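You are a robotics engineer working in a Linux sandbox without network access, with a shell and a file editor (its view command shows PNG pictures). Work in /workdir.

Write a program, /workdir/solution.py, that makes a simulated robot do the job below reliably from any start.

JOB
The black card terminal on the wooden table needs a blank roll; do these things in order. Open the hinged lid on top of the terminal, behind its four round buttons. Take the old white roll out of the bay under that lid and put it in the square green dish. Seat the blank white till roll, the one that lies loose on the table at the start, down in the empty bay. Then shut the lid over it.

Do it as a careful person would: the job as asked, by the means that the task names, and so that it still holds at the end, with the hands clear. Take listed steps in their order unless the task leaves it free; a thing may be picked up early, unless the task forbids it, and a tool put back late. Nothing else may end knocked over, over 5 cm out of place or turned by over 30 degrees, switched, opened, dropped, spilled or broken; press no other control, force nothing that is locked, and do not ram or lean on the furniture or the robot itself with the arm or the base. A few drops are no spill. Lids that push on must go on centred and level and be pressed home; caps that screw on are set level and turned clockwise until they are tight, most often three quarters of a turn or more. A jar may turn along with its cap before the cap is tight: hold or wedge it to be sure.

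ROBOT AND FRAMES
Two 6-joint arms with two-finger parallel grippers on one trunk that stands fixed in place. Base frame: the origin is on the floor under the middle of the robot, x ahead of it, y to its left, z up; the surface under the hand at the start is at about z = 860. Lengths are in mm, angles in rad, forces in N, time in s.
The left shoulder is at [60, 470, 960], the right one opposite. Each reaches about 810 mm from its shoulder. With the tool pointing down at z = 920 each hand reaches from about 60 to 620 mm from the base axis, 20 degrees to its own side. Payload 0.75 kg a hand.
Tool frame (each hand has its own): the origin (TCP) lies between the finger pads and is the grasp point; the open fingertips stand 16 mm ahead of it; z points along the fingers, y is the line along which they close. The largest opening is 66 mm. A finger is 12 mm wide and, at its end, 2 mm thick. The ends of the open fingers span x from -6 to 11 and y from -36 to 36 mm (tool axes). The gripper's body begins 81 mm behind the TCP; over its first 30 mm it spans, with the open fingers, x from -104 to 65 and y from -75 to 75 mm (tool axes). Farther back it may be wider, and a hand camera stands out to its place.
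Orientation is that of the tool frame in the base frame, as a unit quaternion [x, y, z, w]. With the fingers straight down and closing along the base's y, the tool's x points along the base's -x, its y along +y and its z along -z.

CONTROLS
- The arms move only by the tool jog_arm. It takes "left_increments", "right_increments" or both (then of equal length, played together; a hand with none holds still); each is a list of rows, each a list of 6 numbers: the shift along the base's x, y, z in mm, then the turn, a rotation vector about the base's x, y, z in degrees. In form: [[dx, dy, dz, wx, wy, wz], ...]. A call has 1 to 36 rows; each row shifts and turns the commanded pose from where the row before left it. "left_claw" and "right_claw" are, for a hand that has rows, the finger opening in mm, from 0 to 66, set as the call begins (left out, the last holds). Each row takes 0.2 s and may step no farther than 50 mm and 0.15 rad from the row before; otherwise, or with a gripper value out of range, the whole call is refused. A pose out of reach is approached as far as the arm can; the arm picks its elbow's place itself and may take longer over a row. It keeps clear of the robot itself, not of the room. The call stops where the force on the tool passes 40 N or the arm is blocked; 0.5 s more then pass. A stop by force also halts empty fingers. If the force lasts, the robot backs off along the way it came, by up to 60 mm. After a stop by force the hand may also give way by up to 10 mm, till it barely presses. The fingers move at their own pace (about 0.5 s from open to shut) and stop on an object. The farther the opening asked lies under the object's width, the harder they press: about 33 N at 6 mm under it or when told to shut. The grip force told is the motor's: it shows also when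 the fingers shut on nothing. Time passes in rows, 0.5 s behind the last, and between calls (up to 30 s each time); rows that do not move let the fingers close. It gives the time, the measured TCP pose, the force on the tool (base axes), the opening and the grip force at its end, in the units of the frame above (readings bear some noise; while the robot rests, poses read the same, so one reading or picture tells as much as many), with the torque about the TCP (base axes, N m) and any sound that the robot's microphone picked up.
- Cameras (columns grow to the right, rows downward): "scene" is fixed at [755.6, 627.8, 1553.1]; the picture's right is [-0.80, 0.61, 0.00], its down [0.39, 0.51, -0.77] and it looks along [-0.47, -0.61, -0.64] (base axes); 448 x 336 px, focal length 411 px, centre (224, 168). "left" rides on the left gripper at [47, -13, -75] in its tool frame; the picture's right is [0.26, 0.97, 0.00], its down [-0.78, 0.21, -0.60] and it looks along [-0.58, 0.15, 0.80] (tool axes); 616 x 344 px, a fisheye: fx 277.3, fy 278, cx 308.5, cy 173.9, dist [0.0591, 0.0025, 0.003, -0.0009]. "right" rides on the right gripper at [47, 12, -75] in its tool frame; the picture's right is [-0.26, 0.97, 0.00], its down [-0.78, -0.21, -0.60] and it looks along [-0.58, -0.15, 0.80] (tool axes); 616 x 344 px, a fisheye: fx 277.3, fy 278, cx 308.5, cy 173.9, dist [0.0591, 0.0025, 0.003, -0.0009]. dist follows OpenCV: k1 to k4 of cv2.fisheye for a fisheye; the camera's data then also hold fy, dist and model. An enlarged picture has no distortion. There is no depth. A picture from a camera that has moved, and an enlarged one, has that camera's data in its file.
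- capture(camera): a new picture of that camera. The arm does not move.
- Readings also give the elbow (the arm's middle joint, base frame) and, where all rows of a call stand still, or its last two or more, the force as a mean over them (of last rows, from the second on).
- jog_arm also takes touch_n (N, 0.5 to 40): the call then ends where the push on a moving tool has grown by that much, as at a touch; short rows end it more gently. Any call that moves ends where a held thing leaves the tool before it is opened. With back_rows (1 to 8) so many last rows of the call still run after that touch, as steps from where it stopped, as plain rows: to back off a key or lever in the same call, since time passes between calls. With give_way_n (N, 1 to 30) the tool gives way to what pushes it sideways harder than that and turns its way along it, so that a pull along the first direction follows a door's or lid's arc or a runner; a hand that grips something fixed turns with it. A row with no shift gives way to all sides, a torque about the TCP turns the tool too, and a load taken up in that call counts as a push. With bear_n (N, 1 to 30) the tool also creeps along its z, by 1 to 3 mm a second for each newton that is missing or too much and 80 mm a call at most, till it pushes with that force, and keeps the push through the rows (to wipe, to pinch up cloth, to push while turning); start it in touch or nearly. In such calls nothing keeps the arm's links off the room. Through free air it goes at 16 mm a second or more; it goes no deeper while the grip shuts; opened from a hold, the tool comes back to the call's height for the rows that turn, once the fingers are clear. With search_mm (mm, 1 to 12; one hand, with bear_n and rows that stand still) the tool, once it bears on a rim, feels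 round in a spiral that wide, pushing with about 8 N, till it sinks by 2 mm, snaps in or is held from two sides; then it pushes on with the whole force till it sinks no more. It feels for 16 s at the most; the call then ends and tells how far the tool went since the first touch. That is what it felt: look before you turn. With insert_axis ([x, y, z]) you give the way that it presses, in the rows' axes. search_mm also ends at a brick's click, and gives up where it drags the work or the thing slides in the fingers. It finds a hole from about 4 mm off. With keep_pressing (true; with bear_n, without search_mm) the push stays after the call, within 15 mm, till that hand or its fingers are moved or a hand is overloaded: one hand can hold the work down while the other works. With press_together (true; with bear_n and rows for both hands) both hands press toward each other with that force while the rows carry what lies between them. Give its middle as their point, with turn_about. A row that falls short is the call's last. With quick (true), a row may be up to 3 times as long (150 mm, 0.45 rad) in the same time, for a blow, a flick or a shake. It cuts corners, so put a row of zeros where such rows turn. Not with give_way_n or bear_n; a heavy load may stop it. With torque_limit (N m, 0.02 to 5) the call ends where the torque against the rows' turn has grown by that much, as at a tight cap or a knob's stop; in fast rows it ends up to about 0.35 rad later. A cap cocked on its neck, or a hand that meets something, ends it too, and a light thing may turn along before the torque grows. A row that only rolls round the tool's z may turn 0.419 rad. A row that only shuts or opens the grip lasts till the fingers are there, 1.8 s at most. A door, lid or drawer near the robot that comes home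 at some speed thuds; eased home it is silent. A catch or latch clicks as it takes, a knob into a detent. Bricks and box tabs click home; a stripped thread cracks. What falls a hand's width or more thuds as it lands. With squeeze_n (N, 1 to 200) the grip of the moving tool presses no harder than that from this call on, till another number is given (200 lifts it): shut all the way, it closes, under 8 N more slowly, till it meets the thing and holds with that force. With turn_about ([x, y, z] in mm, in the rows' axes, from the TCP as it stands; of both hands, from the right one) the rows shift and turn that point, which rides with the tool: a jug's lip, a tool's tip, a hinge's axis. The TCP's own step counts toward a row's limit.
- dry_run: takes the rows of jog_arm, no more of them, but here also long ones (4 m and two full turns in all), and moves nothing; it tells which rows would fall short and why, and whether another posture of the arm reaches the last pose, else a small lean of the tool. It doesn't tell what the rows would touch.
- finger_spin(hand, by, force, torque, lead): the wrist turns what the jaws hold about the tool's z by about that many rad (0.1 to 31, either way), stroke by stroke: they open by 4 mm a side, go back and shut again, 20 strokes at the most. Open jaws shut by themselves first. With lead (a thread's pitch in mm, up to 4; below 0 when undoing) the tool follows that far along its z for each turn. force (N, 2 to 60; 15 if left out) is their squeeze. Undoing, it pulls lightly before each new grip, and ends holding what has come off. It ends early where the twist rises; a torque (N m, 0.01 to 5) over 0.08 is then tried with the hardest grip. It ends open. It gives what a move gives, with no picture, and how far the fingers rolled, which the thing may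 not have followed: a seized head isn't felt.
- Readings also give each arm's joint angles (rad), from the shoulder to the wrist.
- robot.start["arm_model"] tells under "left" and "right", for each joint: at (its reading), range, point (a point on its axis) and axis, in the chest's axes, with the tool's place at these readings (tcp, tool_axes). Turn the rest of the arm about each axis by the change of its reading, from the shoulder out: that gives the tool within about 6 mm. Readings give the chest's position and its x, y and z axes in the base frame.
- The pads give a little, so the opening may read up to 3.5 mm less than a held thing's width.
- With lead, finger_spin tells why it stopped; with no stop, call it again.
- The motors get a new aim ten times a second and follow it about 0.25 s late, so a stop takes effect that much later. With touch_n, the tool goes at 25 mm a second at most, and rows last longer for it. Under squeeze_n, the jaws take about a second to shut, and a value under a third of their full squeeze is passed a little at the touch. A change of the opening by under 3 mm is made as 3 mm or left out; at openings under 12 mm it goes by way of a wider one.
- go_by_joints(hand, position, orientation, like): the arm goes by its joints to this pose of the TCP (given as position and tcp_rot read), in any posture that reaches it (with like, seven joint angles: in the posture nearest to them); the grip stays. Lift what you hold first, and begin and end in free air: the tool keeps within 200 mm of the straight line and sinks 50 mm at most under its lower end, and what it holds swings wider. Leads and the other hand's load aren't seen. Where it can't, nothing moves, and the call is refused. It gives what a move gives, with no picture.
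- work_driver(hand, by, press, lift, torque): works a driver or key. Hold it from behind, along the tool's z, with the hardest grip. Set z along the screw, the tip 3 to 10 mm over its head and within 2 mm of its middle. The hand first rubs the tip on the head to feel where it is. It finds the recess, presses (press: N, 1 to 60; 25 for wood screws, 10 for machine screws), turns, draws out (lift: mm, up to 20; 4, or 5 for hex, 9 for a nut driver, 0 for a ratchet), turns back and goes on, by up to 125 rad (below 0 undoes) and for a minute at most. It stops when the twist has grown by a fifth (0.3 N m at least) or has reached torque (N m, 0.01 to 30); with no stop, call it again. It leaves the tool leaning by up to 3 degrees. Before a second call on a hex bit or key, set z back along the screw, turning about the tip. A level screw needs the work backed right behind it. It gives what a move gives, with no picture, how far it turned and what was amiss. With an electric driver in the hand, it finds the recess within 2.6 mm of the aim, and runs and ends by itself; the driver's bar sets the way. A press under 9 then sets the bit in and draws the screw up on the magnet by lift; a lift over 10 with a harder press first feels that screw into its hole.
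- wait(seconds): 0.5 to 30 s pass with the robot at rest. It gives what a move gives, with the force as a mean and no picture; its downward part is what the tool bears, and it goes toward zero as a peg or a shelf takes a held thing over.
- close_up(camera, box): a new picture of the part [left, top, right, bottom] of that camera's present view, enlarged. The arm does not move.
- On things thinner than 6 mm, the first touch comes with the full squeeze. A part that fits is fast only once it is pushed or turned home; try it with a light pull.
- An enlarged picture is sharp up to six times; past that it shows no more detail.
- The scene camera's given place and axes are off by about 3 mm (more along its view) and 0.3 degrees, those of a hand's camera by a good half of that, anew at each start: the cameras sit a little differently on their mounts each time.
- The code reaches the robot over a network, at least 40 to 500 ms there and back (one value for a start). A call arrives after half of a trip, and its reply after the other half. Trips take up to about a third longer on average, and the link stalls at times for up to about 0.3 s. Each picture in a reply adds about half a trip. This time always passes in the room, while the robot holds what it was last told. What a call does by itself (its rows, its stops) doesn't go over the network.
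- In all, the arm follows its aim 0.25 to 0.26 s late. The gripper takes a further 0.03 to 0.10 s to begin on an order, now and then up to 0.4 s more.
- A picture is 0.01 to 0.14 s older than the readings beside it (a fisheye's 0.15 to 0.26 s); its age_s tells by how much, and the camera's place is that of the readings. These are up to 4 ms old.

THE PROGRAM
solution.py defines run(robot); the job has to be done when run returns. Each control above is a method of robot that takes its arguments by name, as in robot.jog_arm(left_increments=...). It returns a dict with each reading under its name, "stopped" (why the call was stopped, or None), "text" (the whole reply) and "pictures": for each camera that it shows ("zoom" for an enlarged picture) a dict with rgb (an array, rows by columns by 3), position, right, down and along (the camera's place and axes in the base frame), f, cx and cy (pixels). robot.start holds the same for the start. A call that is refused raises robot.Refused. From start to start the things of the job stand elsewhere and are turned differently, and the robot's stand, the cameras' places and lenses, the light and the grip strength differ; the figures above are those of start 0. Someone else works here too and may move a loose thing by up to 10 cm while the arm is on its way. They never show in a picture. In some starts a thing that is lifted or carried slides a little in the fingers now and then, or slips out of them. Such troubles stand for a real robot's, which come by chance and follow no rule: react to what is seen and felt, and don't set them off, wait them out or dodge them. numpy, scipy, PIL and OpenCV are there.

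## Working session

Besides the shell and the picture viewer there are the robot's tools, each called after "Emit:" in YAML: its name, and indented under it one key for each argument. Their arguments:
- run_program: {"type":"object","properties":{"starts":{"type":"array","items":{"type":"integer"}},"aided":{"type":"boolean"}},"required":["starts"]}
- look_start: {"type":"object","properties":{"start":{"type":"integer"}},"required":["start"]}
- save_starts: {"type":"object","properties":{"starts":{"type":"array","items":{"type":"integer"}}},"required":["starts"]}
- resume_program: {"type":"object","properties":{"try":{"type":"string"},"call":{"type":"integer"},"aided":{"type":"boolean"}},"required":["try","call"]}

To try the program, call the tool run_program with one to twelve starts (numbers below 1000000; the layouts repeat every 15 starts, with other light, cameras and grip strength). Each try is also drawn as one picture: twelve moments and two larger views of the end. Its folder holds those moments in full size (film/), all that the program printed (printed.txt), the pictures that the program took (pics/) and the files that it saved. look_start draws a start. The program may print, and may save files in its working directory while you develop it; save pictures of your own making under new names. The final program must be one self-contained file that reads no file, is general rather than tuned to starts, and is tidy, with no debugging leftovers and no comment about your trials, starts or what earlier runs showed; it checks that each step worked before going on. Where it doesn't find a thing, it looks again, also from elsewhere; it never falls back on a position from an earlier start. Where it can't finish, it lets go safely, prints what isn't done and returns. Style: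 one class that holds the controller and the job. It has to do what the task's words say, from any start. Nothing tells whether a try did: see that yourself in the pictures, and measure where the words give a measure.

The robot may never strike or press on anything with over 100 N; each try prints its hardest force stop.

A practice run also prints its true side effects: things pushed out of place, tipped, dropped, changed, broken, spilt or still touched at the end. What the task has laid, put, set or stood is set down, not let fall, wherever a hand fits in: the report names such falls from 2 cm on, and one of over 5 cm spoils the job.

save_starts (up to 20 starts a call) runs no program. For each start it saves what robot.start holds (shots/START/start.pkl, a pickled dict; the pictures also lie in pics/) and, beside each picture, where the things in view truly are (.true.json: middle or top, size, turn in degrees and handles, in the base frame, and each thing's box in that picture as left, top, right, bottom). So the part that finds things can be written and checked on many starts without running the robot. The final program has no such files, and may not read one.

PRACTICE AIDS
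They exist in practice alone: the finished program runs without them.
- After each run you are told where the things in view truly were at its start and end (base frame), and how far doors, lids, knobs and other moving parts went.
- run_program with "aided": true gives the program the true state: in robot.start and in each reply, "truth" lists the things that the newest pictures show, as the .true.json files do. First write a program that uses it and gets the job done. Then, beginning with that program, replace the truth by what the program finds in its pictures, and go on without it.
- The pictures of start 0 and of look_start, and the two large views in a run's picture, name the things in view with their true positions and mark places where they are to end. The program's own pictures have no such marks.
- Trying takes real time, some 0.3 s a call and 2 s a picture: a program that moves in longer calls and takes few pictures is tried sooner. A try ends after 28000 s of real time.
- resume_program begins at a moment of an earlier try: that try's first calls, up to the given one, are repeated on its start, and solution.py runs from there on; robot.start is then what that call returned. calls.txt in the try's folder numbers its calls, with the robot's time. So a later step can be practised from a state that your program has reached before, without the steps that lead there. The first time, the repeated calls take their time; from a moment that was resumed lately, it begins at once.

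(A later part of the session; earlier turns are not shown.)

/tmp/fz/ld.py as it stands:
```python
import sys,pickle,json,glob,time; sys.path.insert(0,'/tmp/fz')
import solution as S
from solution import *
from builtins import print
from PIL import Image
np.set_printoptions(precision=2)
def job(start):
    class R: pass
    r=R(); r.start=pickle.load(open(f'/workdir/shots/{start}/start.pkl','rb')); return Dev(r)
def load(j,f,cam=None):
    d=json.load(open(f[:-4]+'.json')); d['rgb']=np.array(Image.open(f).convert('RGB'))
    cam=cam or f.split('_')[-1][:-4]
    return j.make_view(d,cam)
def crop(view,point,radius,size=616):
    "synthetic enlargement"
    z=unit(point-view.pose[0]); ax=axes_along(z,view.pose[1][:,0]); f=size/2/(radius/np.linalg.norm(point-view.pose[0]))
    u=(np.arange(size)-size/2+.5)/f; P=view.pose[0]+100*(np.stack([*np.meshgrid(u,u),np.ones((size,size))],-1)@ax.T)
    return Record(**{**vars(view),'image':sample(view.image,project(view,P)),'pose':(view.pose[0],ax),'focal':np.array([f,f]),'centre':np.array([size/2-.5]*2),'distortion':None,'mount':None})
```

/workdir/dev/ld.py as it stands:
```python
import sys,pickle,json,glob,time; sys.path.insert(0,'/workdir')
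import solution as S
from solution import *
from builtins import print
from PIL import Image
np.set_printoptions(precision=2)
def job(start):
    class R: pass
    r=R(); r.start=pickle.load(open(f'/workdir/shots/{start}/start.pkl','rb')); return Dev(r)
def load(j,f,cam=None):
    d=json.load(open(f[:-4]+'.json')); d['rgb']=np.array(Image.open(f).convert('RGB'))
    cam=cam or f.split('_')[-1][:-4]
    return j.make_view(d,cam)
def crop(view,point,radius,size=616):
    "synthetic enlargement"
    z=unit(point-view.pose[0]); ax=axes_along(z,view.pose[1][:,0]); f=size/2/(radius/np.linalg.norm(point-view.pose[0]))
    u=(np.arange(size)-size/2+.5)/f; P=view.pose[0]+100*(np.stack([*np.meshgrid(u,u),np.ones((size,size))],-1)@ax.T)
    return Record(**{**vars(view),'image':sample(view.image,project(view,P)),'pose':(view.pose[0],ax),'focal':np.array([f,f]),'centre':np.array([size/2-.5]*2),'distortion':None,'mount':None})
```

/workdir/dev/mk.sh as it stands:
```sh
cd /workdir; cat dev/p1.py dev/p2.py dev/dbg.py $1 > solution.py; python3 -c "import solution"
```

```bash
cd /workdir; sed -n 341,680p dev/p2.py; cat dev/dbg.py; cat dev/sum.sh
```

```text
        expected = np.abs(angles - self.lid_angle) < np.radians(4) + .08 * self.lid_angle
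        self.say('lid', np.degrees([self.lid_angle, angles[matches.argmax()]]), matches[expected].max().round(2), matches[~expected].max().round(2))  #DEV
        if matches[expected].max() < .6 * matches.max():
            self.lid_angle = max(angles[matches.argmax()], 0)

    def take_handle(self, slant, squeeze):
        """Grips the handle's post from the side, and checks the grip by the fingers' opening."""
        outside = self.terminal[1] @ LEFT
        grip = self.handle_pose(self.lid_angle, slant)
        self.travel("left", shifted(grip, 45 * outside + 10 * UP), 40)
        self.move("left", [shifted(grip, 22 * outside + 5 * UP)], step=10)
        self.move("left", [grip], step=10)
        self.settle("left", grip, (2, 2, 3))
        self.note('at handle')  #DEV
        self.set_fingers("left", 0, squeeze_n=squeeze)
        self.say('handle width', self.width('left'))  #DEV
        if not 5 < self.width("left") < 30:
            raise RuntimeError("the fingers missed the handle")

    def follow_arc(self, end, slant):
        """Swings the held lid; the last stretch is eased home and aimed a little beyond the shut position."""
        ease = end + np.clip(self.lid_angle - end, -.15, .15)
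        stretches = [(part, 9) for part in np.split(np.linspace(self.lid_angle, ease, 19)[1:], 3)]
        stretches.append((np.linspace(ease, end or -.11, 6)[1:], 3))
        try:
            for angles, step in stretches:
                self.move("left", [self.handle_pose(angle, slant) for angle in angles], step=step, free=False, rest=0)
                self.note('arc %d' % np.degrees(angles[-1]))  #DEV
                if self.width("left") < 5:
                    raise RuntimeError("the handle slipped out")
        finally:
            x, _, z = into_frame(self.terminal, from_frame(self.pose("left"), [5, 0, 4])) - HINGE
            self.lid_angle = np.clip(np.arctan2(z, -x) - np.arctan2(HANDLE_POST[2], -HANDLE_POST[0]), 0, LID_OPEN)

    def leave_handle(self):
        if np.linalg.norm(self.pose("left")[0] - self.handle_pose(self.lid_angle, 0)[0]) < 50:
            self.set_fingers("left", 30, squeeze_n=200)
            self.move("left", [shifted(self.pose("left"), self.terminal[1] @ [0, 60, 15])], step=15)

    def swing_lid(self, end):
        """Swings the lid by its handle and looks whether it has followed; if not, takes it again, more firmly."""
        swung = False
        for squeeze in (14, 20, 33, 33, 33):
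            try:
                self.leave_handle()
                self.find_terminal()
                self.check_lid()
                self.note('lid state')  #DEV
                if swung and abs(self.lid_angle - end) < np.radians(12 if end else 4):
                    return
                swung = False
                self.sight_terminal("left", self.on_terminal([-30, 150, 190], [0, -1, -.5], UP))
                slant = next((slant for slant in (.15, .25)
                              if self.elbow_bend("left", self.handle_pose(LID_OPEN, slant))), .35)
                self.take_handle(slant, squeeze)
                self.follow_arc(end, slant)
                swung = True
            except RuntimeError as trouble:
                print("Trouble at the lid:", trouble)
        raise RuntimeError("the lid doesn't follow")

    # ------------------------------------------------------------ the rolls

    def level_under(self, point):
        """How high above the table a roll stands at that place."""
        x, y, _ = into_frame(self.terminal, point)
        if -54 < x < 56 and -163 < y < 56:
            return BAY_FLOOR if y > -52 else PRINTER_TOP
        return DECK if -190 < x < 0 and -163 < y < 57 else 0

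    def in_bay(self, point):
        return self.level_under(point) == BAY_FLOOR

    def target(self, place):
        """Where the top of a roll is that stands in the dish, in the bay or on the shelf."""
        if place == "dish":
            return self.dish[0] + (DISH_FLOOR + ROLL_HEIGHT) * UP
        return from_frame(self.terminal, BAY_FLOOR * UP if place == "bay" else SHELF) + ROLL_HEIGHT * UP

    def rests_in(self, roll, place):
        if place == "dish":
            return (np.abs(into_frame(self.dish, roll.top)[:2]) < DISH_SIZE[:2] / 2 - 10).all()
        return distance(roll.top, self.target(place)) < 32

    def holds_roll(self, hand):
        return ROLL_HEIGHT - 5 < self.width(hand) < 2 * ROLL_RADIUS + 4

    def opening(self, plan, top):
        """How far the fingers open round the roll: in the bay only a little."""
        return plan.span + 6 if self.in_bay(top) else WIDE_OPEN

    def way_out(self, pose):
        """Poses that lift the hand to where it can travel; above the bay it then draws back from the lid."""
        pinch = from_frame(pose, PINCH)
        if not self.in_bay(pinch):
            return [shifted(pose, max(45, TABLE + 90 - pinch[2]) * UP)]
        high = raised(pose, max(0, TABLE + BAY_RIM + 42 - pinch[2]), True)
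        return [high, shifted(high, self.terminal[1] @ [-35, 25, 0])]

    def best_heading(self, hand, top, plan, lean, headings):
        """Of the headings that the hand reaches at a roll with that top, the merit of the best, and that heading."""
        natural = self.heading_to(hand, top) + np.pi * (lean < 0)
        body, solids, rated = hand_points(self.opening(plan, top)), self.obstacles(top), []
        for heading in headings:
            grip = roll_grip(top, heading, lean, plan.depth)
            poses = [grip, stand_off(grip), *self.way_out(grip)]
            room = clearance(np.vstack([from_frame(pose, body) for pose in poses]), solids)
            if room > plan.least_room:
                rated.append((min(room, 12) + 2 * np.cos(heading - natural) - 2, heading, poses))
        for merit, heading, poses in sorted(rated, key=lambda item: -item[0])[:25]:
            if self.elbow_bend(hand, poses[0]) and (bend := min(self.elbow_bend(hand, pose) for pose in poses)):
                return merit + 3 * min(bend - 1, 0), heading
        return -np.inf, None

    def make_plan(self, roll, goal):
        """The best hand and grip to take the roll to its goal, or else to the shelf, where it can be taken anew."""
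        places = [goal, "shelf"] if roll.axis[2] > UPRIGHT or goal == "dish" else ["shelf"]
        for least_room, place in product((-3.2, -8), places):
            plans, target = [], self.target(place)
            for hand in SIDE:
                for plan in ways_to_hold(roll.axis, self.in_bay(roll.top) or place == "bay"):
                    plan.hand, plan.place, plan.least_room = hand, place, least_room
                    taking, plan.heading = self.best_heading(hand, roll.top, plan, plan.lean, plan.headings)
                    if plan.heading is None:
                        continue
                    setting, plan.end_heading = self.best_heading(hand, target, plan, plan.end_lean, AROUND)
                    if plan.end_heading is not None:
                        drawbacks = 3 * abs(plan.lean) + 6 * (plan.up is None)
                        plan.merit = min(taking, setting) + .1 * (taking + setting) - drawbacks
                        plans.append(plan)
            if plans:
                plan = max(plans, key=lambda plan: plan.merit)
                self.say('plan', plan.hand, place, np.degrees([plan.lean, plan.end_lean, plan.heading]), plan.span, round(plan.merit, 1))  #DEV
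                return plan
        raise RuntimeError("no hand reaches the roll")

    def sight_deck(self, hand):
        """Sights the terminal with the hand turned as for work in the bay, drawn back to where it sees the deck."""
        side = SIDE[hand]
        axes = roll_grip(UP, np.radians(-42 * side), np.radians(25), 0)[1]
        self.sight_terminal(hand, (from_frame(self.terminal, [-170, 25 * side - 30, 165]), self.terminal[1] @ axes))

    def lower(self, hand, pose, slack, **options):
        """Sinks to the pose, and makes sure that nothing held the hand up by more than the slack."""
        sag = self.arms[hand].sag
        self.move(hand, [pose], **options)
        if self.pose(hand)[0][2] - pose[0][2] > slack:
            self.arms[hand].sag = sag
            raise RuntimeError("something is in the way")

    def come_near(self, roll, goal):
        """Takes a hand to where it sees the roll from close by, and gives the plan that suits what it sees there."""
        errors = {}
        for _ in range(4):
            plan = self.make_plan(roll, goal)
            if plan.hand not in errors:
                self.park(*(hand for hand in SIDE if hand != plan.hand))
                self.sight_deck(plan.hand)
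            plan.error = errors.setdefault(plan.hand, self.arms[plan.hand].error)
            self.travel(plan.hand, stand_off(roll_grip(roll.top, plan.heading, plan.lean, plan.depth)),
                        min(self.opening(plan, roll.top) + 6, WIDE_OPEN))
            if self.sight_roll(plan.hand, roll, 100) < 20:
                return plan
        raise RuntimeError("the roll doesn't lie still")

    def close_in(self, roll, plan):
        """Brings the open fingers round the roll, by sight and in stages, and gives the pose of the grip."""
        hand = plan.hand

        def grip_at(height):
            grip = roll_grip(roll.top, plan.heading, plan.lean, plan.depth)
            if plan.up is UP:
                return raised(grip, height, self.in_bay(roll.top))
            return shifted(grip, -height * grip[1][:, 2])

        clear = plan.depth + (4 if plan.up is UP else 12)
        for height in (clear + 26, clear + 4):
            self.move(hand, [grip_at(height)], step=12)
            if self.sight_roll(hand, roll, 40) > 15:
                raise RuntimeError("the roll has been moved")
        self.move(hand, [grip_at(clear)], step=5)
        self.say('above', into_frame(grip_at(clear), self.pose(hand)[0]), into_frame(self.terminal, roll.top))  #DEV
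        self.settle(hand, grip_at(clear), (4, 2, 5))
        if self.in_bay(roll.top):
            self.lower(hand, grip_at(5), 9, step=5)
            self.set_fingers(hand, self.opening(plan, roll.top))
        self.lower(hand, grip_at(0), 9, step=5)
        self.settle(hand, grip_at(0), (3, 3, 2), 2)
        self.say('down', self.pose(hand)[0] - grip_at(0)[0], self.reading[hand + '_force'])  #DEV
        return grip_at(0)

    def pick(self, roll, goal):
        """Grips the roll, checks the grip by the fingers' opening, and lifts it clear."""
        plan = self.come_near(roll, goal)
        hand, arm = plan.hand, self.arms[plan.hand]
        plan.origin = self.close_in(roll, plan)
        self.set_fingers(hand, 0)
        if not self.holds_roll(hand):
            raise RuntimeError("the fingers missed the roll")
        tool, middle = self.pose(hand), roll.top - ROLL_HEIGHT / 2 * UP
        up, rise = (UP, ROLL_HEIGHT - ROLL_RADIUS) if plan.up is None else (plan.up, ROLL_HEIGHT / 2)
        arm.held = into_frame(tool, middle + rise * up) * [1, 0, 1], tool[1].T @ axes_along(up, tool[1][:, 1])
        roll.plan = plan
        self.move(hand, self.way_out(plan.origin), step=12)
        self.note('lifted', hand)  #DEV

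    def grip_over(self, plan):
        """The pose in which the held roll rests at the plan's place. The hand makes up for a small tilt only."""
        top, held = self.target(plan.place), self.arms[plan.hand].held
        heading = self.best_heading(plan.hand, top, plan, plan.end_lean, AROUND)[1]
        axes = roll_grip(top, plan.end_heading if heading is None else heading, plan.end_lean, plan.depth)[1]
        tilt = np.cross(axes @ held[1][:, 2], UP)
        axes = turn(tilt / max(1, np.linalg.norm(tilt) / .12)) @ axes
        x, y, z = axes @ held[1][:, 2]
        middle = top + (ROLL_RADIUS * np.hypot(x, y) + ROLL_HEIGHT * (z / 2 - 1)) * UP
        return middle - axes @ from_frame(held, -ROLL_HEIGHT / 2 * UP), axes

    def put(self, roll):
        """Sets the held roll down at its place; the dish is looked at again from above it."""
        plan = roll.plan
        hand = plan.hand
        self.arms[hand].error = plan.error
        for _ in range(3):
            expected = self.target(plan.place)
            self.travel(hand, self.way_out(self.grip_over(plan))[-1])
            if plan.place == "dish":
                self.spot_dish(self.look("scene"), self.look(hand))
            if distance(self.target(plan.place), expected) < 20:
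                break
        if plan.up is UP:
            self.sight_held_roll(hand)
        grip = self.grip_over(plan)
        self.move(hand, self.way_out(grip)[::-1], step=12)
        for height, step in ((40, 10), (17, 8), (6, 5)):
            self.lower(hand, raised(grip, height, plan.place == "bay"), 9, step=step)
        self.lower(hand, shifted(grip, -5 * UP), 17, step=4, free=False)
        self.say('set', self.pose(hand)[0] - grip[0], self.reading[hand + '_force'])  #DEV
        self.note('set', hand)  #DEV
        self.release(roll)

    def release(self, roll):
        hand, plan = roll.plan.hand, roll.plan
        self.forget_grip(roll)
        self.set_fingers(hand, self.opening(plan, roll.top))
        self.move(hand, self.way_out(self.pose(hand)), step=8)
        self.park(hand)

    def forget_grip(self, roll):
        """Notes where the roll left the hand."""
        hand = roll.plan.hand
        roll.top = from_frame(self.pose(hand), self.arms[hand].held[0])
        roll.plan = self.arms[hand].held = None

    def withdraw(self, roll):
        """Lifts the hands clear where trouble has left them low, with the roll if it is still held."""
        if roll.plan is not None and not self.holds_roll(roll.plan.hand):
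            self.forget_grip(roll)
        for hand, arm in self.arms.items():
            pinch = from_frame(self.pose(hand), PINCH)
            if pinch[2] < TABLE + self.level_under(pinch) + 75:
                if arm.held is None and self.width(hand) > 5:
                    self.set_fingers(hand, min(max(self.width(hand) + 4, 2 * ROLL_RADIUS + 6), WIDE_OPEN))
                self.move(hand, self.way_out(self.pose(hand)), step=10)

    def bring(self, roll, place):
        """Takes the roll to the dish or the bay, till a fresh look shows it there."""
        troubles = 0
        for _ in range(14):
            try:
                self.withdraw(roll)
                if roll.plan is None:
                    self.find_terminal()
                    self.find_dish()
                    self.find_roll(roll)
                    if self.rests_in(roll, place):
                        if place == "dish" or roll.axis[2] > UPRIGHT:
                            return
                        if troubles > 5:
                            print("Not done: the roll lies on its side in the bay and could not be stood up.")
                            return
                    self.pick(roll, place)
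                else:
                    self.spot_terminal(self.look("scene"))
                self.put(roll)
            except RuntimeError as trouble:
                print("Trouble with the roll:", trouble)
                troubles += 1
                if troubles > 7:
                    break
        raise RuntimeError("the roll doesn't get into the " + place)

    # ------------------------------------------------------------ the job

    def open_lid(self):
        self.find_terminal()
        self.find_dish()
        self.find_roll(self.new_roll)
        self.swing_lid(LID_OPEN)
        self.old_roll.top = self.target("bay")

    def give_up(self):
        """Puts a held roll back where it was taken from, and takes the hands away."""
        try:
            if self.terminal is not None:
                self.leave_handle()
                for roll in (self.old_roll, self.new_roll):
                    self.withdraw(roll)
                    if roll.plan is not None:
                        way = self.way_out(roll.plan.origin)[::-1]
                        self.travel(roll.plan.hand, way[0])
                        self.move(roll.plan.hand, [*way, roll.plan.origin], step=6, free=False)
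                        self.release(roll)
            self.park(*SIDE)
        except Exception as trouble:
            print("The hands could not be taken clear:", trouble)

    def run(self):
        steps = [("open the lid", self.open_lid),
                 ("put the old roll in the dish", lambda: self.bring(self.old_roll, "dish")),
                 ("seat the blank roll", lambda: self.bring(self.new_roll, "bay")),
                 ("shut the lid", lambda: self.swing_lid(0)),
                 ("see that the old roll is still in the dish", lambda: self.bring(self.old_roll, "dish"))]
        try:
            while steps:
                steps[0][1]()
                steps.pop(0)
            print("Done: the old roll is in the dish, the blank one is in the bay, and the lid is shut.")
        except Exception as trouble:
            self.give_up()
            print(f"Stopped: {trouble}. Not done: {'; '.join(name for name, _ in steps)}.")


np.set_printoptions(precision=1, suppress=True, linewidth=200)
import pickle, traceback, builtins
LOG=[]
def print(*a):
    LOG.append(' '.join(str(x) for x in a))
    if not isinstance(a[0],int) and 'STOP' not in a[0]: builtins.print(LOG[-1][:150])
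class Spy:
    def __init__(s,r): s.r=r; s.start=r.start; s.Refused=r.Refused; s.T={}; s.rolls=[]; s.n=0; s.eat(r.start)
    def eat(s,rep):
        T=rep.get('truth',[]) or []
        for t in T: s.T[t['name']]=t
        if T: s.rolls=[(t['centre'],t.get('tilt')) for t in T if t['name']=='till roll']
    def __getattr__(s,k):
        f=getattr(s.r,k)
        def g(**a):
            rep=f(**a); s.n+=1; s.eat(rep)
            if rep.get('stopped') or 'out of reach' in rep['text']:
                print('  STOP',s.n,rep.get('stopped'),[l[45:] for l in rep['text'].split('\n') if 'reach' in l],rep.get('left_force'),rep.get('right_force'))
            for l in rep['text'].split('\n'):
                if 'sound' in l or 'heard' in l or 'thud' in l or 'click' in l: print('  SOUND',s.n,l)
            return rep
        return g
class Dev(RollChange):
    moves=[]; kept=[]
    def say(s,*a): print(s.robot.n,*a)
    def logmove(s,hand,q0,q1,reached):
        a=s.arms[hand]; s.moves.append((s.robot.n,hand,q0,q1,reached,a.aim.copy(),a.play.copy(),a.sag.copy()))
    def keep(s,tag,view,fitted,pose):
        s.kept.append((s.robot.n,tag,Record(**{**vars(fitted),'image':fitted.image.astype(np.uint8)}),pose,s.robot.T.get('card terminal lid',{}).get('now')))
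    def note(s,tag,hand='left',view=None,*a):
        p,R=s.pose(hand)
        if view is not None:
            tp,tR=tool_of(view)
            print(s.robot.n,tag,hand,'dp',tp-view.read[0],'dR',np.degrees(turn_between(view.read[1],tR)),np.round(a,2).tolist()); return
        lid=''
        if 'truth' in s.robot.start:
            s.robot.capture(camera='scene'); T=s.robot.T; lid=(T['card terminal lid']['now'],T['card terminal']['centre'][:2],T['card terminal']['yaw'],s.robot.rolls if tag in('set','lifted') else '')
        print(s.robot.n,tag,into_frame(s.terminal,p) if s.terminal else p,'F',s.reading[hand+'_force'],'w',s.width(hand),lid)
def run(robot):
    j=Dev(Spy(robot)); j.moves=[]; j.kept=[]; LOG.clear()
    try: j.run()
    except Exception: print(traceback.format_exc()[-250:])
    pickle.dump((j.moves,j.kept),open('log.pkl','wb'))
    open('log.txt','w').write('\n'.join(LOG)+'\n')
for d in "$@"; do echo "== $d"; grep -E "^[0-9]+ (lid \[|plan|down|set \[.*\] \[|held|handle w|arc -)|STOP|Trouble|SOUND|Stopped" $d/log.txt | cut -c1-110; done
```

```bash
cd /workdir/dev; cat e9.py; cat fuzz.py | head -80; nproc; (time python3 e9.py) 2>&1 | tail -40
```

```text
from ld import *
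class Q(Dev):
    def say(s,*a): print('    ',*a,end='')
for st in map(int,sys.argv[1:]):
    j=job(st); j.__class__=Q
    T={t['name']:t for t in json.load(open(f'/workdir/shots/{st}/pics/000_scene.true.json'))['things']}
    c=T['card terminal']['centre']; j.terminal=np.array([c[0]+72.5,c[1]+55,860]),np.eye(3); j.lid_angle=np.radians(97)
    j.dish=np.array([*T['foam dish']['centre'][:2],860]),turn(np.radians(T['foam dish']['yaw'])*UP)
    print(st)
    for top,goal in ((j.target('bay'),'dish'),(j.target('bay')+[6,6,0],'dish'),(np.array(T['till roll']['centre'])+[0,0,20],'bay'),(j.target('shelf'),'bay')):
        t=time.time(); j.new_roll.top=top
        try: p=j.make_plan(j.new_roll,goal); print(np.degrees(j.best_heading(p.hand,j.target(p.place),p,p.end_lean,AROUND)[1]).round(),round(time.time()-t,1))
        except RuntimeError as e: print(e)
from sim import *
import solution as S, builtins
def one(st,seed,p_tr):
    rng=np.random.default_rng(seed); j=setup(st); msgs=[]
    S.print=lambda *a: msgs.append(' '.join(map(str,a))[23:])
    T0=j.terminal[0]; true={'old':[j.target('bay'),UP],'new':[np.array(j.T['till roll']['centre'])+[0,0,20.],UP]}
    name=lambda r:'old' if r is j.old_roll else 'new'
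    err={h:(rng.normal(0,5,3),turn(rng.normal(0,.025,3))) for h in SIDE}
    for h in SIDE: j.reading[h+'_force']=0
    cur=[None]; worst=[0]; n=[0]; last=[None]
    def free(p):
        x,y,_=into_frame(j.terminal,p); lv=j.level_under(p)
        if lv==0: return not(-220<x<86 and -193<y<87) and p[0]>T0[0]-195 and p[0]<T0[0]+40 and not 45<distance(p,j.dish[0])<110
        if lv==DECK: return -175<x<-85 and -150<y<-55
        return lv==BAY_FLOOR and max(abs(x),abs(y))<15
    def land(r,p,lo,hi,lying):
        for k in range(300):
            a=rng.uniform(0,6.3); q=p+rng.uniform(lo,hi+k*.3)*np.array([np.cos(a),np.sin(a),0])
            if free(q): break
        q[2]=TABLE+j.level_under(q)+(45 if lying else 40); true[name(r)]=[q,turn(rng.uniform(0,6.3)*UP)@AHEAD if lying else UP]; last[0]=(into_frame(j.terminal,q).round(),lying)
    j.find_terminal=j.find_dish=lambda: j.park(*SIDE)
    def find_roll(r): r.top,r.axis=true[name(r)][0].copy(),true[name(r)][1]
    j.find_roll=find_roll
    def st_(h,p): j.travel(h,p); j.arms[h].error=err[h]
    j.sight_terminal=st_
    def sr(h,r,reach):
        if n[0]<2 and r is j.new_roll and rng.random()<p_tr/2: n[0]+=1; land(r,true['new'][0],30,100,False)
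        d=distance(r.top,true[name(r)][0])
        if d>reach: raise RuntimeError('moved')
        find_roll(r); return d
    j.sight_roll=sr; j.sight_held_roll=j.look=j.spot_dish=j.spot_terminal=j.note=lambda *a:0
    grip={h:False for h in SIDE}
    def sf(h,o,**k):
        if o==0: grip[h]=True
        elif grip[h]:
            grip[h]=False; r=cur[0]; pl=plans[-1]; true[name(r)]=[j.target(pl.place)+(5*UP if pl.up is None else 0),UP if pl.up is not None else turn(rng.uniform(0,6.3)*UP)@AHEAD]
    j.set_fingers=sf; j.holds_roll=lambda h:grip[h]
    plans=[]; mp=j.make_plan
    def make_plan(*a): plans.append(mp(*a)); return plans[-1]
    j.make_plan=make_plan
    mv=j.move
    def move(h,poses,*a,**k):
        mv(h,poses,*a,**k); worst[0]=max(worst[0],j.worst)
        if grip[h] and j.arms[h].held is not None and n[0]<2 and rng.random()<p_tr/4:
            n[0]+=1; j.put_at(h,j.trace[rng.integers(len(j.trace))][1]); grip[h]=False
            land(cur[0],from_frame(j.pose(h),j.arms[h].held[0]),0,30,rng.random()<.4); raise RuntimeError('slip')
    j.move=move
    j.park(*SIDE); j.old_roll.top=j.target('bay'); find_roll(j.new_roll)
    try:
        for r,pl in((j.old_roll,'dish'),(j.new_roll,'bay')): cur[0]=r; j.bring(r,pl)
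        res='ok'
    except RuntimeError as e: res='FAIL'
    return st,seed,res,round(worst[0]),len(plans),msgs[:3],last[0]
if __name__=='__main__':
    from multiprocessing import Pool
    a,b=int(sys.argv[1]),int(sys.argv[2])
    with Pool(int(sys.argv[3])) as P:
        for r in P.starmap(one,[(s%15,s,.6) for s in range(a,b)],1):
            print(*r,flush=True)
2

real	0m0.511s
user	0m0.512s
sys	0m0.087s
```

```bash
cd /workdir/dev; (python3 e9.py 0 1 2 3 4 5 6 7 > /tmp/e9a.txt 2>&1 &  python3 e9.py 8 9 10 11 12 13 14 > /tmp/e9b.txt 2>&1; wait); cat /tmp/e9a.txt /tmp/e9b.txt | cut -c1-100
```

```text
0
     plan left dish [ 24.  24. -42.] 50.0 -0.8-24.0 1.4
     plan left dish [33. 33.  6.] 50.0 -3.0-24.0 1.3
     plan right shelf [12. 12. 36.] 50.0 13.854.0 3.3
     plan left bay [ 24.  24. -60.] 50.0 -0.8-42.0 2.2
1
     plan left dish [ 24.  24. -42.] 50.0 -1.1-36.0 1.4
     plan left dish [33. 33.  6.] 50.0 -4.2-36.0 1.5
     plan right shelf [12. 12. 30.] 50.0 13.854.0 3.5
     plan left bay [ 24.  24. -60.] 50.0 -1.2-42.0 2.7
2
     plan left dish [ 24.  24. -42.] 50.0 -0.8-18.0 1.3
     plan left dish [27. 27. 12.] 50.0 -2.4-18.0 1.3
     plan left bay [ 27.  27. -66.] 50.0 -1.2-6.0 2.6
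     plan left bay [ 24.  24. -54.] 50.0 -0.8-42.0 2.5
3
     plan left dish [ 24.  24. -42.] 50.0 -1.1-36.0 1.5
     plan left dish [33. 33.  6.] 50.0 -4.2-36.0 1.5
     plan right shelf [12. 12. 36.] 50.0 13.854.0 3.5
     plan left bay [ 24.  24. -60.] 50.0 -1.2-42.0 2.8
4
     plan left dish [ 27.  27. -48.] 50.0 -3.4-36.0 1.8
     plan right shelf [27. 27. 12.] 50.0 -3.048.0 2.9
     plan right bay [30. 30. 24.] 50.0 -3.50.0 1.7
     plan right bay [30. 30. 48.] 50.0 -3.50.0 2.5
5
     plan left dish [ 24.  24. -42.] 50.0 -0.8-30.0 1.4
     plan left dish [33. 33.  6.] 50.0 -3.0-30.0 1.5
     plan right shelf [12. 12. 30.] 50.0 13.854.0 3.6
     plan left bay [ 24.  24. -60.] 50.0 -0.8-42.0 2.2
6
     plan left dish [ 24.  24. -42.] 50.0 -0.8-24.0 1.5
     plan left dish [27. 27. 12.] 50.0 -2.4-24.0 1.5
     plan left bay [ 27.  27. -66.] 50.0 -1.2-6.0 2.5
     plan left bay [ 24.  24. -54.] 50.0 -0.8-42.0 2.5
7
     plan left dish [ 24.  24. -42.] 50.0 -1.1-30.0 1.4
     plan left dish [33. 33.  6.] 50.0 -4.2-30.0 1.5
     plan right shelf [12. 12. 30.] 50.0 13.854.0 3.4
     plan left bay [ 24.  24. -60.] 50.0 -1.2-42.0 2.7
8
     plan left dish [ 24.  24. -42.] 50.0 -1.3-24.0 1.4
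     plan left dish [33. 33.  6.] 50.0 -3.7-24.0 1.4
     plan right shelf [18. 18. 36.] 50.0 13.354.0 3.3
     plan left bay [ 24.  24. -54.] 50.0 -1.3-42.0 2.6
9
     plan left dish [ 27.  27. -48.] 50.0 -3.4-30.0 1.7
     plan right shelf [27. 27. 12.] 50.0 -3.048.0 2.8
     plan right bay [30. 30. 30.] 50.0 -3.50.0 1.7
     plan right bay [30. 30. 48.] 50.0 -3.50.0 2.5
10
     plan left dish [ 27.  27. -42.] 50.0 -3.4-24.0 1.5
     plan left dish [ 30.  30. -48.] 50.0 -5.8-24.0 4.2
     plan right shelf [12. 12. 24.] 50.0 13.848.0 3.6
     plan left bay [ 27.  27. -54.] 50.0 -3.5-42.0 2.5
11
     plan left dish [ 24.  24. -42.] 50.0 -0.8-24.0 1.4
     plan left dish [33. 33.  6.] 50.0 -3.0-24.0 1.4
     plan right shelf [12. 12. 42.] 50.0 13.854.0 3.6
     plan left bay [ 24.  24. -60.] 50.0 -0.8-42.0 2.3
12
     plan left dish [ 24.  24. -42.] 50.0 -0.8-18.0 1.4
     plan left dish [27. 27. 12.] 50.0 -2.4-18.0 1.4
     plan right shelf [24. 24. 42.] 50.0 13.160.0 4.1
     plan left bay [ 24.  24. -54.] 50.0 -0.8-42.0 2.2
13
     plan left dish [ 24.  24. -42.] 50.0 -0.8-30.0 1.4
     plan left dish [33. 33.  6.] 50.0 -3.0-30.0 1.4
     plan right shelf [12. 12. 36.] 50.0 13.854.0 3.6
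     plan left bay [ 24.  24. -60.] 50.0 -0.8-42.0 2.2
14
     plan left dish [ 24.  24. -42.] 50.0 -0.8-30.0 1.4
     plan left dish [33. 33.  6.] 50.0 -3.0-30.0 1.4
     plan right shelf [12. 12. 42.] 50.0 13.854.0 3.5
     plan left bay [ 24.  24. -60.] 50.0 -0.8-42.0 2.1
```

```bash
cd /workdir; sh dev/mk.sh; cd dev; nohup python3 fuzz.py 0 45 1 > /tmp/fuzz.txt 2>&1 &
sleep 2; echo started
```

```text
started
```

Emit:
run_program:
  starts: [501,504,508,539]

```text
start 501: the program ran to its end; ended at 247 s after 127 calls; force stops 0; side effects: none; picture: runs/037_start501/film.png
truly, at the start (base frame, mm): card terminal lid middle [494.0, 126.0, 962.0], turned to -0.0 degrees (shut 0.0, open 100.0); foam dish middle [444.0, 318.0, 877.0], turned 105.0 degrees; till roll middle [356.0, -114.0, 880.0], turned 63.0 degrees; card terminal cancel button middle [345.0, 150.0, 921.0], slid to -0.0 (shut 0.0, open 6.0); card terminal enter button middle [345.0, 100.0, 921.0], slid to -0.0 (shut 0.0, open 6.0); card terminal hundred button middle [405.0, 150.0, 921.0], slid to -0.0 (shut 0.0, open 6.0); card terminal fifty button middle [405.0, 100.0, 921.0], slid to -0.0 (shut 0.0, open 6.0); microfibre cloth middle [439.0, -429.0, 863.0], its own corners [[613.0, -589.0, 863.0], [598.0, -267.0, 863.0], [276.0, -275.0, 861.0], [290.0, -598.0, 863.0]], 100% lying open; card terminal middle [425.0, 70.0, 915.0], turned -90.0 degrees; marigold head middle [399.0, 500.0, 874.0], turned 90.0 degrees
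truly, at the end (base frame, mm): card terminal lid middle [492.0, 130.0, 962.0], turned to -0.0 degrees (shut 0.0, open 100.0); till roll middle [451.0, 318.0, 884.0], turned -12.0 degrees; foam dish middle [446.0, 317.0, 877.0], turned 105.0 degrees; till roll middle [498.0, 128.0, 918.0], turned 128.0 degrees; card terminal cancel button middle [343.0, 151.0, 921.0], slid to -0.0 (shut 0.0, open 6.0); card terminal enter button middle [343.0, 101.0, 921.0], slid to -0.0 (shut 0.0, open 6.0); card terminal hundred button middle [403.0, 152.0, 921.0], slid to -0.0 (shut 0.0, open 6.0); card terminal fifty button middle [403.0, 102.0, 921.0], slid to -0.0 (shut 0.0, open 6.0); card terminal middle [424.0, 72.0, 915.0], turned -89.0 degrees; microfibre cloth middle [439.0, -429.0, 863.0], its own corners [[613.0, -589.0, 863.0], [598.0, -267.0, 863.0], [276.0, -275.0, 861.0], [290.0, -598.0, 863.0]], 100% lying open; card terminal plug middle [530.0, -170.0, 881.0], turned 90.0 degrees; marigold head middle [399.0, 500.0, 874.0], turned 90.0 degrees; card terminal cord middle [546.0, -108.0, 898.0]
truly, parts that move: card terminal lid turns from 0 (shut) to 100 (open) degrees: -0 at the start, -0 to 100 on the way, -0 at the end; card terminal cancel button slides from 0 (shut) to 6 (open) mm: -0 at the start, -0 to -0 on the way, -0 at the end; card terminal enter button slides from 0 (shut) to 6 (open) mm: -0 at the start, -0 to -0 on the way, -0 at the end; card terminal hundred button slides from 0 (shut) to 6 (open) mm: -0 at the start, -0 to -0 on the way, -0 at the end; card terminal fifty button slides from 0 (shut) to 6 (open) mm: -0 at the start, -0 to -0 on the way, -0 at the end; garland table tissue drawer slides from 0 (shut) to 330 (open) mm: 0 at the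 start, 0 to 0 on the way, 0 at the end; garland table hook drawer slides from 0 (shut) to 330 (open) mm: 0 at the start, 0 to 0 on the way, 0 at the end
Done: the old roll is in the dish, the blank one is in the bay, and the lid is shut.

start 504: the program ran to its end; ended at 271 s after 131 calls; force stops 0; side effects: none; picture: runs/037_start504/film.png
truly, at the start (base frame, mm): card terminal lid middle [494.0, -24.0, 962.0], turned to -0.0 degrees (shut 0.0, open 100.0); foam dish middle [458.0, 217.0, 877.0], turned 145.0 degrees; till roll middle [417.0, -278.0, 880.0], turned 12.0 degrees; card terminal cancel button middle [345.0, 0.0, 921.0], slid to -0.0 (shut 0.0, open 6.0); card terminal enter button middle [345.0, -50.0, 921.0], slid to -0.0 (shut 0.0, open 6.0); card terminal hundred button middle [405.0, 0.0, 921.0], slid to -0.0 (shut 0.0, open 6.0); card terminal fifty button middle [405.0, -50.0, 921.0], slid to -0.0 (shut 0.0, open 6.0); card terminal middle [425.0, -80.0, 915.0], turned -90.0 degrees; marigold head middle [399.0, 350.0, 874.0], turned 90.0 degrees; card terminal cord middle [546.0, -260.0, 898.0]; card terminal plug middle [530.0, -320.0, 881.0], turned 90.0 degrees
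truly, at the end (base frame, mm): card terminal lid middle [492.0, -20.0, 962.0], turned to -0.0 degrees (shut 0.0, open 100.0); till roll middle [463.0, 216.0, 884.0], turned 15.0 degrees; foam dish middle [459.0, 216.0, 877.0], turned 145.0 degrees; till roll middle [496.0, -25.0, 918.0], turned -21.0 degrees; card terminal enter button middle [343.0, -49.0, 921.0], slid to -0.0 (shut 0.0, open 6.0); card terminal cancel button middle [342.0, 1.0, 921.0], slid to -0.0 (shut 0.0, open 6.0); card terminal fifty button middle [403.0, -48.0, 921.0], slid to -0.0 (shut 0.0, open 6.0); marigold head middle [399.0, 350.0, 874.0], turned 90.0 degrees; card terminal middle [424.0, -78.0, 915.0], turned -89.0 degrees; card terminal hundred button middle [402.0, 2.0, 921.0], slid to -0.0 (shut 0.0, open 6.0); marigold head middle [380.0, 440.0, 874.0], turned 140.0 degrees; card terminal plug middle [530.0, -320.0, 881.0], turned 90.0 degrees; card terminal cord middle [546.0, -258.0, 898.0]
truly, parts that move: card terminal lid turns from 0 (shut) to 100 (open) degrees: -0 at the start, -0 to 98.8 on the way, -0 at the end; card terminal cancel button slides from 0 (shut) to 6 (open) mm: -0 at the start, -0 to -0 on the way, -0 at the end; card terminal enter button slides from 0 (shut) to 6 (open) mm: -0 at the start, -0 to -0 on the way, -0 at the end; card terminal hundred button slides from 0 (shut) to 6 (open) mm: -0 at the start, -0 to -0 on the way, -0 at the end; card terminal fifty button slides from 0 (shut) to 6 (open) mm: -0 at the start, -0 to -0 on the way, -0 at the end; garland table tissue drawer slides from 0 (shut) to 330 (open) mm: 0 at the start, 0 to 0 on the way, 0 at the end; garland table hook drawer slides from 0 (shut) to 330 (open) mm: 0 at the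 start, 0 to 0 on the way, 0 at the end
Done: the old roll is in the dish, the blank one is in the bay, and the lid is shut.

start 508: the program ran to its end; ended at 338 s after 183 calls; force stops 0; side effects: none; picture: runs/037_start508/film.png
truly, at the start (base frame, mm): card terminal lid middle [494.0, 76.0, 962.0], turned to -0.0 degrees (shut 0.0, open 100.0); foam dish middle [396.0, 290.0, 877.0], turned -19.0 degrees; till roll middle [350.0, -257.0, 880.0], turned -128.0 degrees; card terminal cancel button middle [345.0, 100.0, 921.0], slid to -0.0 (shut 0.0, open 6.0); card terminal enter button middle [345.0, 50.0, 921.0], slid to -0.0 (shut 0.0, open 6.0); card terminal hundred button middle [405.0, 100.0, 921.0], slid to -0.0 (shut 0.0, open 6.0); card terminal fifty button middle [405.0, 50.0, 921.0], slid to -0.0 (shut 0.0, open 6.0); card terminal middle [425.0, 20.0, 915.0], turned -90.0 degrees; card terminal cord middle [546.0, -160.0, 898.0]; card terminal plug middle [530.0, -220.0, 881.0], turned 90.0 degrees; marigold head middle [399.0, 450.0, 874.0], turned 90.0 degrees
truly, at the end (base frame, mm): card terminal lid middle [491.0, 82.0, 962.0], turned to -0.0 degrees (shut 0.0, open 100.0); till roll middle [395.0, 286.0, 884.0], turned -25.0 degrees; foam dish middle [398.0, 289.0, 877.0], turned -19.0 degrees; till roll middle [493.0, 79.0, 918.0], turned -49.0 degrees; card terminal cancel button middle [341.0, 103.0, 921.0], slid to -0.0 (shut 0.0, open 6.0); card terminal enter button middle [342.0, 53.0, 921.0], slid to -0.0 (shut 0.0, open 6.0); card terminal hundred button middle [401.0, 104.0, 921.0], slid to -0.0 (shut 0.0, open 6.0); card terminal fifty button middle [402.0, 54.0, 921.0], slid to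 -0.0 (shut 0.0, open 6.0); marigold head middle [399.0, 450.0, 874.0], turned 90.0 degrees; card terminal middle [423.0, 24.0, 915.0], turned -89.0 degrees; card terminal plug middle [530.0, -220.0, 881.0], turned 91.0 degrees; microfibre cloth middle [439.0, -479.0, 863.0], its own corners [[613.0, -639.0, 863.0], [598.0, -317.0, 863.0], [276.0, -325.0, 861.0], [290.0, -648.0, 863.0]], 100% lying open; marigold head middle [380.0, 540.0, 874.0], turned 140.0 degrees
truly, parts that move: card terminal lid turns from 0 (shut) to 100 (open) degrees: -0 at the start, -0 to 100 on the way, -0 at the end; card terminal cancel button slides from 0 (shut) to 6 (open) mm: -0 at the start, -0 to -0 on the way, -0 at the end; card terminal enter button slides from 0 (shut) to 6 (open) mm: -0 at the start, -0 to -0 on the way, -0 at the end; card terminal hundred button slides from 0 (shut) to 6 (open) mm: -0 at the start, -0 to -0 on the way, -0 at the end; card terminal fifty button slides from 0 (shut) to 6 (open) mm: -0 at the start, -0 to -0 on the way, -0 at the end; garland table tissue drawer slides from 0 (shut) to 330 (open) mm: 0 at the start, 0 to 0 on the way, 0 at the end; garland table hook drawer slides from 0 (shut) to 330 (open) mm: 0 at the start, 0 to 0 on the way, 0 at the end
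Trouble with the roll: the roll isn't where it was
Done: the old roll is in the dish, the blank one is in the bay, and the lid is shut.

start 539: the program ran to its end; ended at 275 s after 157 calls; force stops 0; side effects: none; picture: runs/037_start539/film.png
truly, at the start (base frame, mm): card terminal lid middle [494.0, 76.0, 962.0], turned to -0.0 degrees (shut 0.0, open 100.0); foam dish middle [439.0, 261.0, 877.0], turned 84.0 degrees; till roll middle [344.0, -220.0, 880.0], turned -148.0 degrees; card terminal cancel button middle [345.0, 100.0, 921.0], slid to -0.0 (shut 0.0, open 6.0); card terminal hundred button middle [405.0, 100.0, 921.0], slid to -0.0 (shut 0.0, open 6.0); card terminal enter button middle [345.0, 50.0, 921.0], slid to -0.0 (shut 0.0, open 6.0); card terminal fifty button middle [405.0, 50.0, 921.0], slid to -0.0 (shut 0.0, open 6.0); card terminal middle [425.0, 20.0, 915.0], turned -90.0 degrees; card terminal cord middle [546.0, -160.0, 898.0]; card terminal plug middle [530.0, -220.0, 881.0], turned 90.0 degrees; marigold head middle [399.0, 450.0, 874.0], turned 90.0 degrees
truly, at the end (base frame, mm): card terminal lid middle [493.0, 79.0, 962.0], turned to -0.0 degrees (shut 0.0, open 100.0); till roll middle [440.0, 262.0, 884.0], turned -30.0 degrees; foam dish middle [441.0, 260.0, 877.0], turned 84.0 degrees; till roll middle [496.0, 76.0, 918.0], turned -79.0 degrees; card terminal cancel button middle [344.0, 101.0, 921.0], slid to -0.0 (shut 0.0, open 6.0); card terminal enter button middle [344.0, 51.0, 921.0], slid to -0.0 (shut 0.0, open 6.0); card terminal hundred button middle [404.0, 101.0, 921.0], slid to -0.0 (shut 0.0, open 6.0); card terminal fifty button middle [404.0, 51.0, 921.0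], slid to -0.0 (shut 0.0, open 6.0); marigold head middle [399.0, 450.0, 874.0], turned 90.0 degrees; card terminal middle [424.0, 22.0, 915.0], turned -90.0 degrees; card terminal plug middle [530.0, -220.0, 881.0], turned 90.0 degrees; microfibre cloth middle [439.0, -479.0, 863.0], its own corners [[613.0, -639.0, 863.0], [598.0, -317.0, 863.0], [276.0, -325.0, 861.0], [290.0, -648.0, 863.0]], 100% lying open; card terminal cord middle [546.0, -159.0, 898.0]
truly, parts that move: card terminal lid turns from 0 (shut) to 100 (open) degrees: -0 at the start, -0 to 99.6 on the way, -0 at the end; card terminal cancel button slides from 0 (shut) to 6 (open) mm: -0 at the start, -0 to -0 on the way, -0 at the end; card terminal hundred button slides from 0 (shut) to 6 (open) mm: -0 at the start, -0 to -0 on the way, -0 at the end; card terminal enter button slides from 0 (shut) to 6 (open) mm: -0 at the start, -0 to -0 on the way, -0 at the end; card terminal fifty button slides from 0 (shut) to 6 (open) mm: -0 at the start, -0 to -0 on the way, -0 at the end; garland table tissue drawer slides from 0 (shut) to 330 (open) mm: 0 at the start, 0 to 0 on the way, 0 at the end; garland table hook drawer slides from 0 (shut) to 330 (open) mm: 0 at the start, 0 to 0 on the way, 0 at the end
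Done: the old roll is in the dish, the blank one is in the bay, and the lid is shut.
```

```bash
cd /workdir; for d in runs/037_*; do echo "== $d"; grep -E "held|Trouble|SOUND|STOP|plan|set \[" $d/log.txt | cut -c1-130; done; cat /tmp/fuzz.txt | cut -c1-150
```

```text
== runs/037_start501
31 plan left dish [27. 27. -6.] 50.0 -1.0
0 heldfit [75, 76, 29, 27, 17, 34, 17] 1.0
53 held left True [-0.1  1.1 -0.6] [-0.   0.4  0. ] 48.0
58 set [ 2.7 -1.1  0.2] [0.9, 1.8, 12.0]
58 set [-47.5 189.   52.7] F [0.9, 1.8, 12.0] w 48.0 
71 plan left bay [ 30.  30. -66.] 50.0 -1.5
0 heldfit [75, 74, 29, 18, 0, 21, 0] 1.0
89 held left True [0.5 1.  0.2] [-0.  -1.2 -0. ] 47.5
94 set [ 2.1 -0.9  2. ] [-5.0, 7.0, 4.4]
94 set [ 3.3 -2.1 86.4] F [-5.0, 7.0, 4.4] w 47.5 
== runs/037_start504
31 plan left dish [ 30.  30. -42.] 50.0 -3.4
0 heldfit [75, 74, 28, 30, 22, 28, 20] 1.0
58 held left True [-0.6  1.1  0.7] [-0.4 -2.7  0.3] 47.6
63 set [ 1.5 -1.1  0.4] [0.0, 0.5, 9.0]
63 set [-38.1 237.4  51.2] F [0.0, 0.5, 9.0] w 47.6 
76 plan right bay [30. 30. 30.] 50.0 -3.4
0 heldfit [76, 28, 16, 18, 16, 20, 0] 1.0
94 held right True [-0.4 -1.6  0.3] [ 0.1 -0.1 -0. ] 47.7
99 set [-0.6 -2.9  2.4] [12.4, 19.1, 23.2]
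99 set [-2.5 -1.1 87.2] F [12.4, 19.1, 23.2] w 47.6 
== runs/037_start508
31 plan left dish [27. 27. -6.] 50.0 -1.6
0 heldfit [77, 77, 35, 28, 22, 20, 17] 1.0
57 held left True [-1.9 -0.3 -0.3] [-0.3 -0.2  0.2] 48.8
62 set [ 2.5 -1.2  1. ] [-0.9, -0.3, 14.3]
62 set [-102.1  213.1   51. ] F [-0.9, -0.3, 14.3] w 48.8 
75 plan right shelf [12. 12. 36.] 50.0 13.7
Trouble with the roll: the roll isn't where it was
90 plan right shelf [12. 12. 36.] 50.0 13.8
0 heldfit [72, 23, 30, 28, 19, 21, 19] 0.96
110 held right True [ 0.4 -1.  -0.7] [ 0.2  0.3 -0. ] 47.6
115 set [0.5 1.4 2.5] [5.9, 10.5, 17.7]
115 set [-133.7  -87.7   88.5] F [5.9, 10.5, 17.7] w 47.6 
123 plan left bay [ 27.  27. -60.] 50.0 -0.9
0 heldfit [74, 28, 31, 15, 8, 19, 10] 0.99
141 held left True [ 0.2 -0.4  2.2] [-0.4 -2.5  0.2] 47.6
146 set [ 1.1  0.1 -0.4] [9.7, -12.0, 14.9]
146 set [ 1.9  0.4 86.6] F [9.7, -12.0, 14.9] w 47.6 
== runs/037_start539
31 plan left dish [27. 27.  0.] 50.0 -0.7
0 heldfit [77, 77, 32, 20, 20, 21, 20] 1.0
53 held left True [-0.6  0.7  0.4] [-0.  0.  0.] 48.8
58 set [ 1.6 -0.4  1. ] [1.7, -1.6, 15.9]
58 set [-56.3 188.   54.3] F [1.7, -1.6, 15.9] w 48.8 
71 plan right shelf [12. 12. 42.] 50.0 13.7
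0 heldfit [66, 27, 31, 25, 5, 21, 15] 0.89
90 held right True [-0.  -1.3 -0.2] [-0.   0.1  0. ] 47.7
95 set [0.5 0.3 0.8] [7.5, 11.8, 16.5]
95 set [-133.9  -88.1   89. ] F [7.5, 11.8, 16.5] w 47.7 
103 plan left bay [ 27.  27. -60.] 50.0 -1.2
0 heldfit [76, 33, 17, 17, 13, 19, 9] 1.0
121 held left True [-0.6  0.6 -0.1] [ 0.2  0.1 -0.1] 47.7
126 set [ 0.8 -0.9  0.5] [2.7, -4.0, 8.6]
126 set [-0.1 -1.4 83.8] F [2.7, -4.0, 8.6] w 47.5 
0 0 ok 0 4 ['slip', 'moved'] (array([-101., -272.,   40.]), False)
1 1 ok 0 3 ['slip', 'slip'] (array([-132., -110.,   91.]), False)
2 2 ok 0 5 ['slip'] (array([-102., -210.,   45.]), True)
3 3 ok 0 5 [] (array([-123., -310.,   40.]), False)
4 4 ok 0 4 ['slip', 'moved'] (array([-161., -215.,   40.]), False)
5 5 ok 0 5 ['moved'] (array([-152., -271.,   40.]), False)
6 6 ok 0 4 ['slip'] (array([-137., -307.,   40.]), False)
7 7 ok 0 5 ['moved'] (array([-114., -193.,   40.]), False)
8 8 ok 0 5 ['moved'] (array([-146., -204.,   40.]), False)
9 9 ok 0 6 ['slip', 'slip'] (array([-12.,  -9.,  83.]), True)
10 10 ok 1 4 ['slip', 'the roll has been moved'] (array([-112.,  -60.,   91.]), False)
11 11 ok 0 4 ['slip', 'moved'] (array([-172.,  -75.,   91.]), False)
12 12 ok 0 4 ['slip', 'slip'] (array([-46., 213.,  40.]), False)
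13 13 ok 0 4 ['slip', 'slip'] (array([-122.,  208.,   45.]), True)
14 14 ok 0 5 [] (array([-140., -352.,   40.]), False)
0 15 ok 0 5 ['slip', 'slip'] (array([-45.,  93.,  40.]), False)
1 16 ok 0 5 [] (array([-185., -362.,   40.]), False)
2 17 ok 0 3 ['slip'] (array([-135., -194.,   40.]), False)
3 18 ok 0 4 ['slip'] (array([ -73., -274.,   40.]), False)
4 19 ok 0 3 ['moved', 'slip'] (array([  8., -10.,  78.]), False)
5 20 ok 0 5 ['slip', 'slip'] (array([-47.,  98.,  40.]), False)
6 21 ok 0 2 ['slip'] (array([-9., 10., 78.]), False)
7 22 ok 0 4 ['slip'] (array([-137., -281.,   40.]), False)
8 23 ok 0 4 ['slip', 'slip'] (array([-103.,  201.,   40.]), False)
9 24 ok 0 4 ['slip', 'slip'] (array([-135.,  -94.,   91.]), False)
10 25 ok 0 4 ['slip'] (array([-172., -316.,   40.]), False)
11 26 ok 0 5 ['moved', 'moved'] (array([ -52., -362.,   40.]), False)
12 27 ok 0 4 ['slip', 'moved'] (array([-144., -262.,   40.]), False)
13 28 ok 0 5 ['slip', 'slip'] (array([-49.,  93.,  45.]), True)
14 29 ok 0 4 ['slip'] (array([-146., -393.,   40.]), False)
0 30 ok 0 5 ['the roll has been moved', 'moved'] (array([-107., -401.,   40.]), False)
1 31 ok 0 3 ['slip', 'slip'] (array([-144., -116.,   91.]), False)
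2 32 ok 0 4 ['slip', 'slip'] (array([-134., -205.,   45.]), True)
3 33 ok 0 5 ['slip'] (array([-122., -254.,   40.]), False)
4 34 ok 0 3 ['slip', 'the roll has been moved'] (array([-187., -354.,   40.]), False)
5 35 ok 0 4 ['slip', 'moved'] (array([-164., -318.,   40.]), False)
6 36 ok 7 4 ['slip', 'moved'] (array([ -89., -195.,   40.]), False)
7 37 ok 0 4 ['slip', 'slip'] (array([-110.,  -89.,   96.]), True)
8 38 ok 0 5 ['moved', 'slip'] (array([-122.,  -82.,   96.]), True)
9 39 ok 0 4 [] (array([-123., -249.,   40.]), False)
10 40 ok 0 5 ['slip'] (array([-181., -313.,   40.]), False)
11 41 ok 0 4 ['slip'] (array([ -60., -301.,   40.]), False)
12 42 ok 0 4 ['slip', 'slip'] (array([-144., -113.,   96.]), True)
13 43 ok 0 4 ['slip', 'slip'] (array([-135.,  -96.,   96.]), True)
14 44 ok 0 4 ['slip'] (array([-133., -325.,   40.]), False)
```

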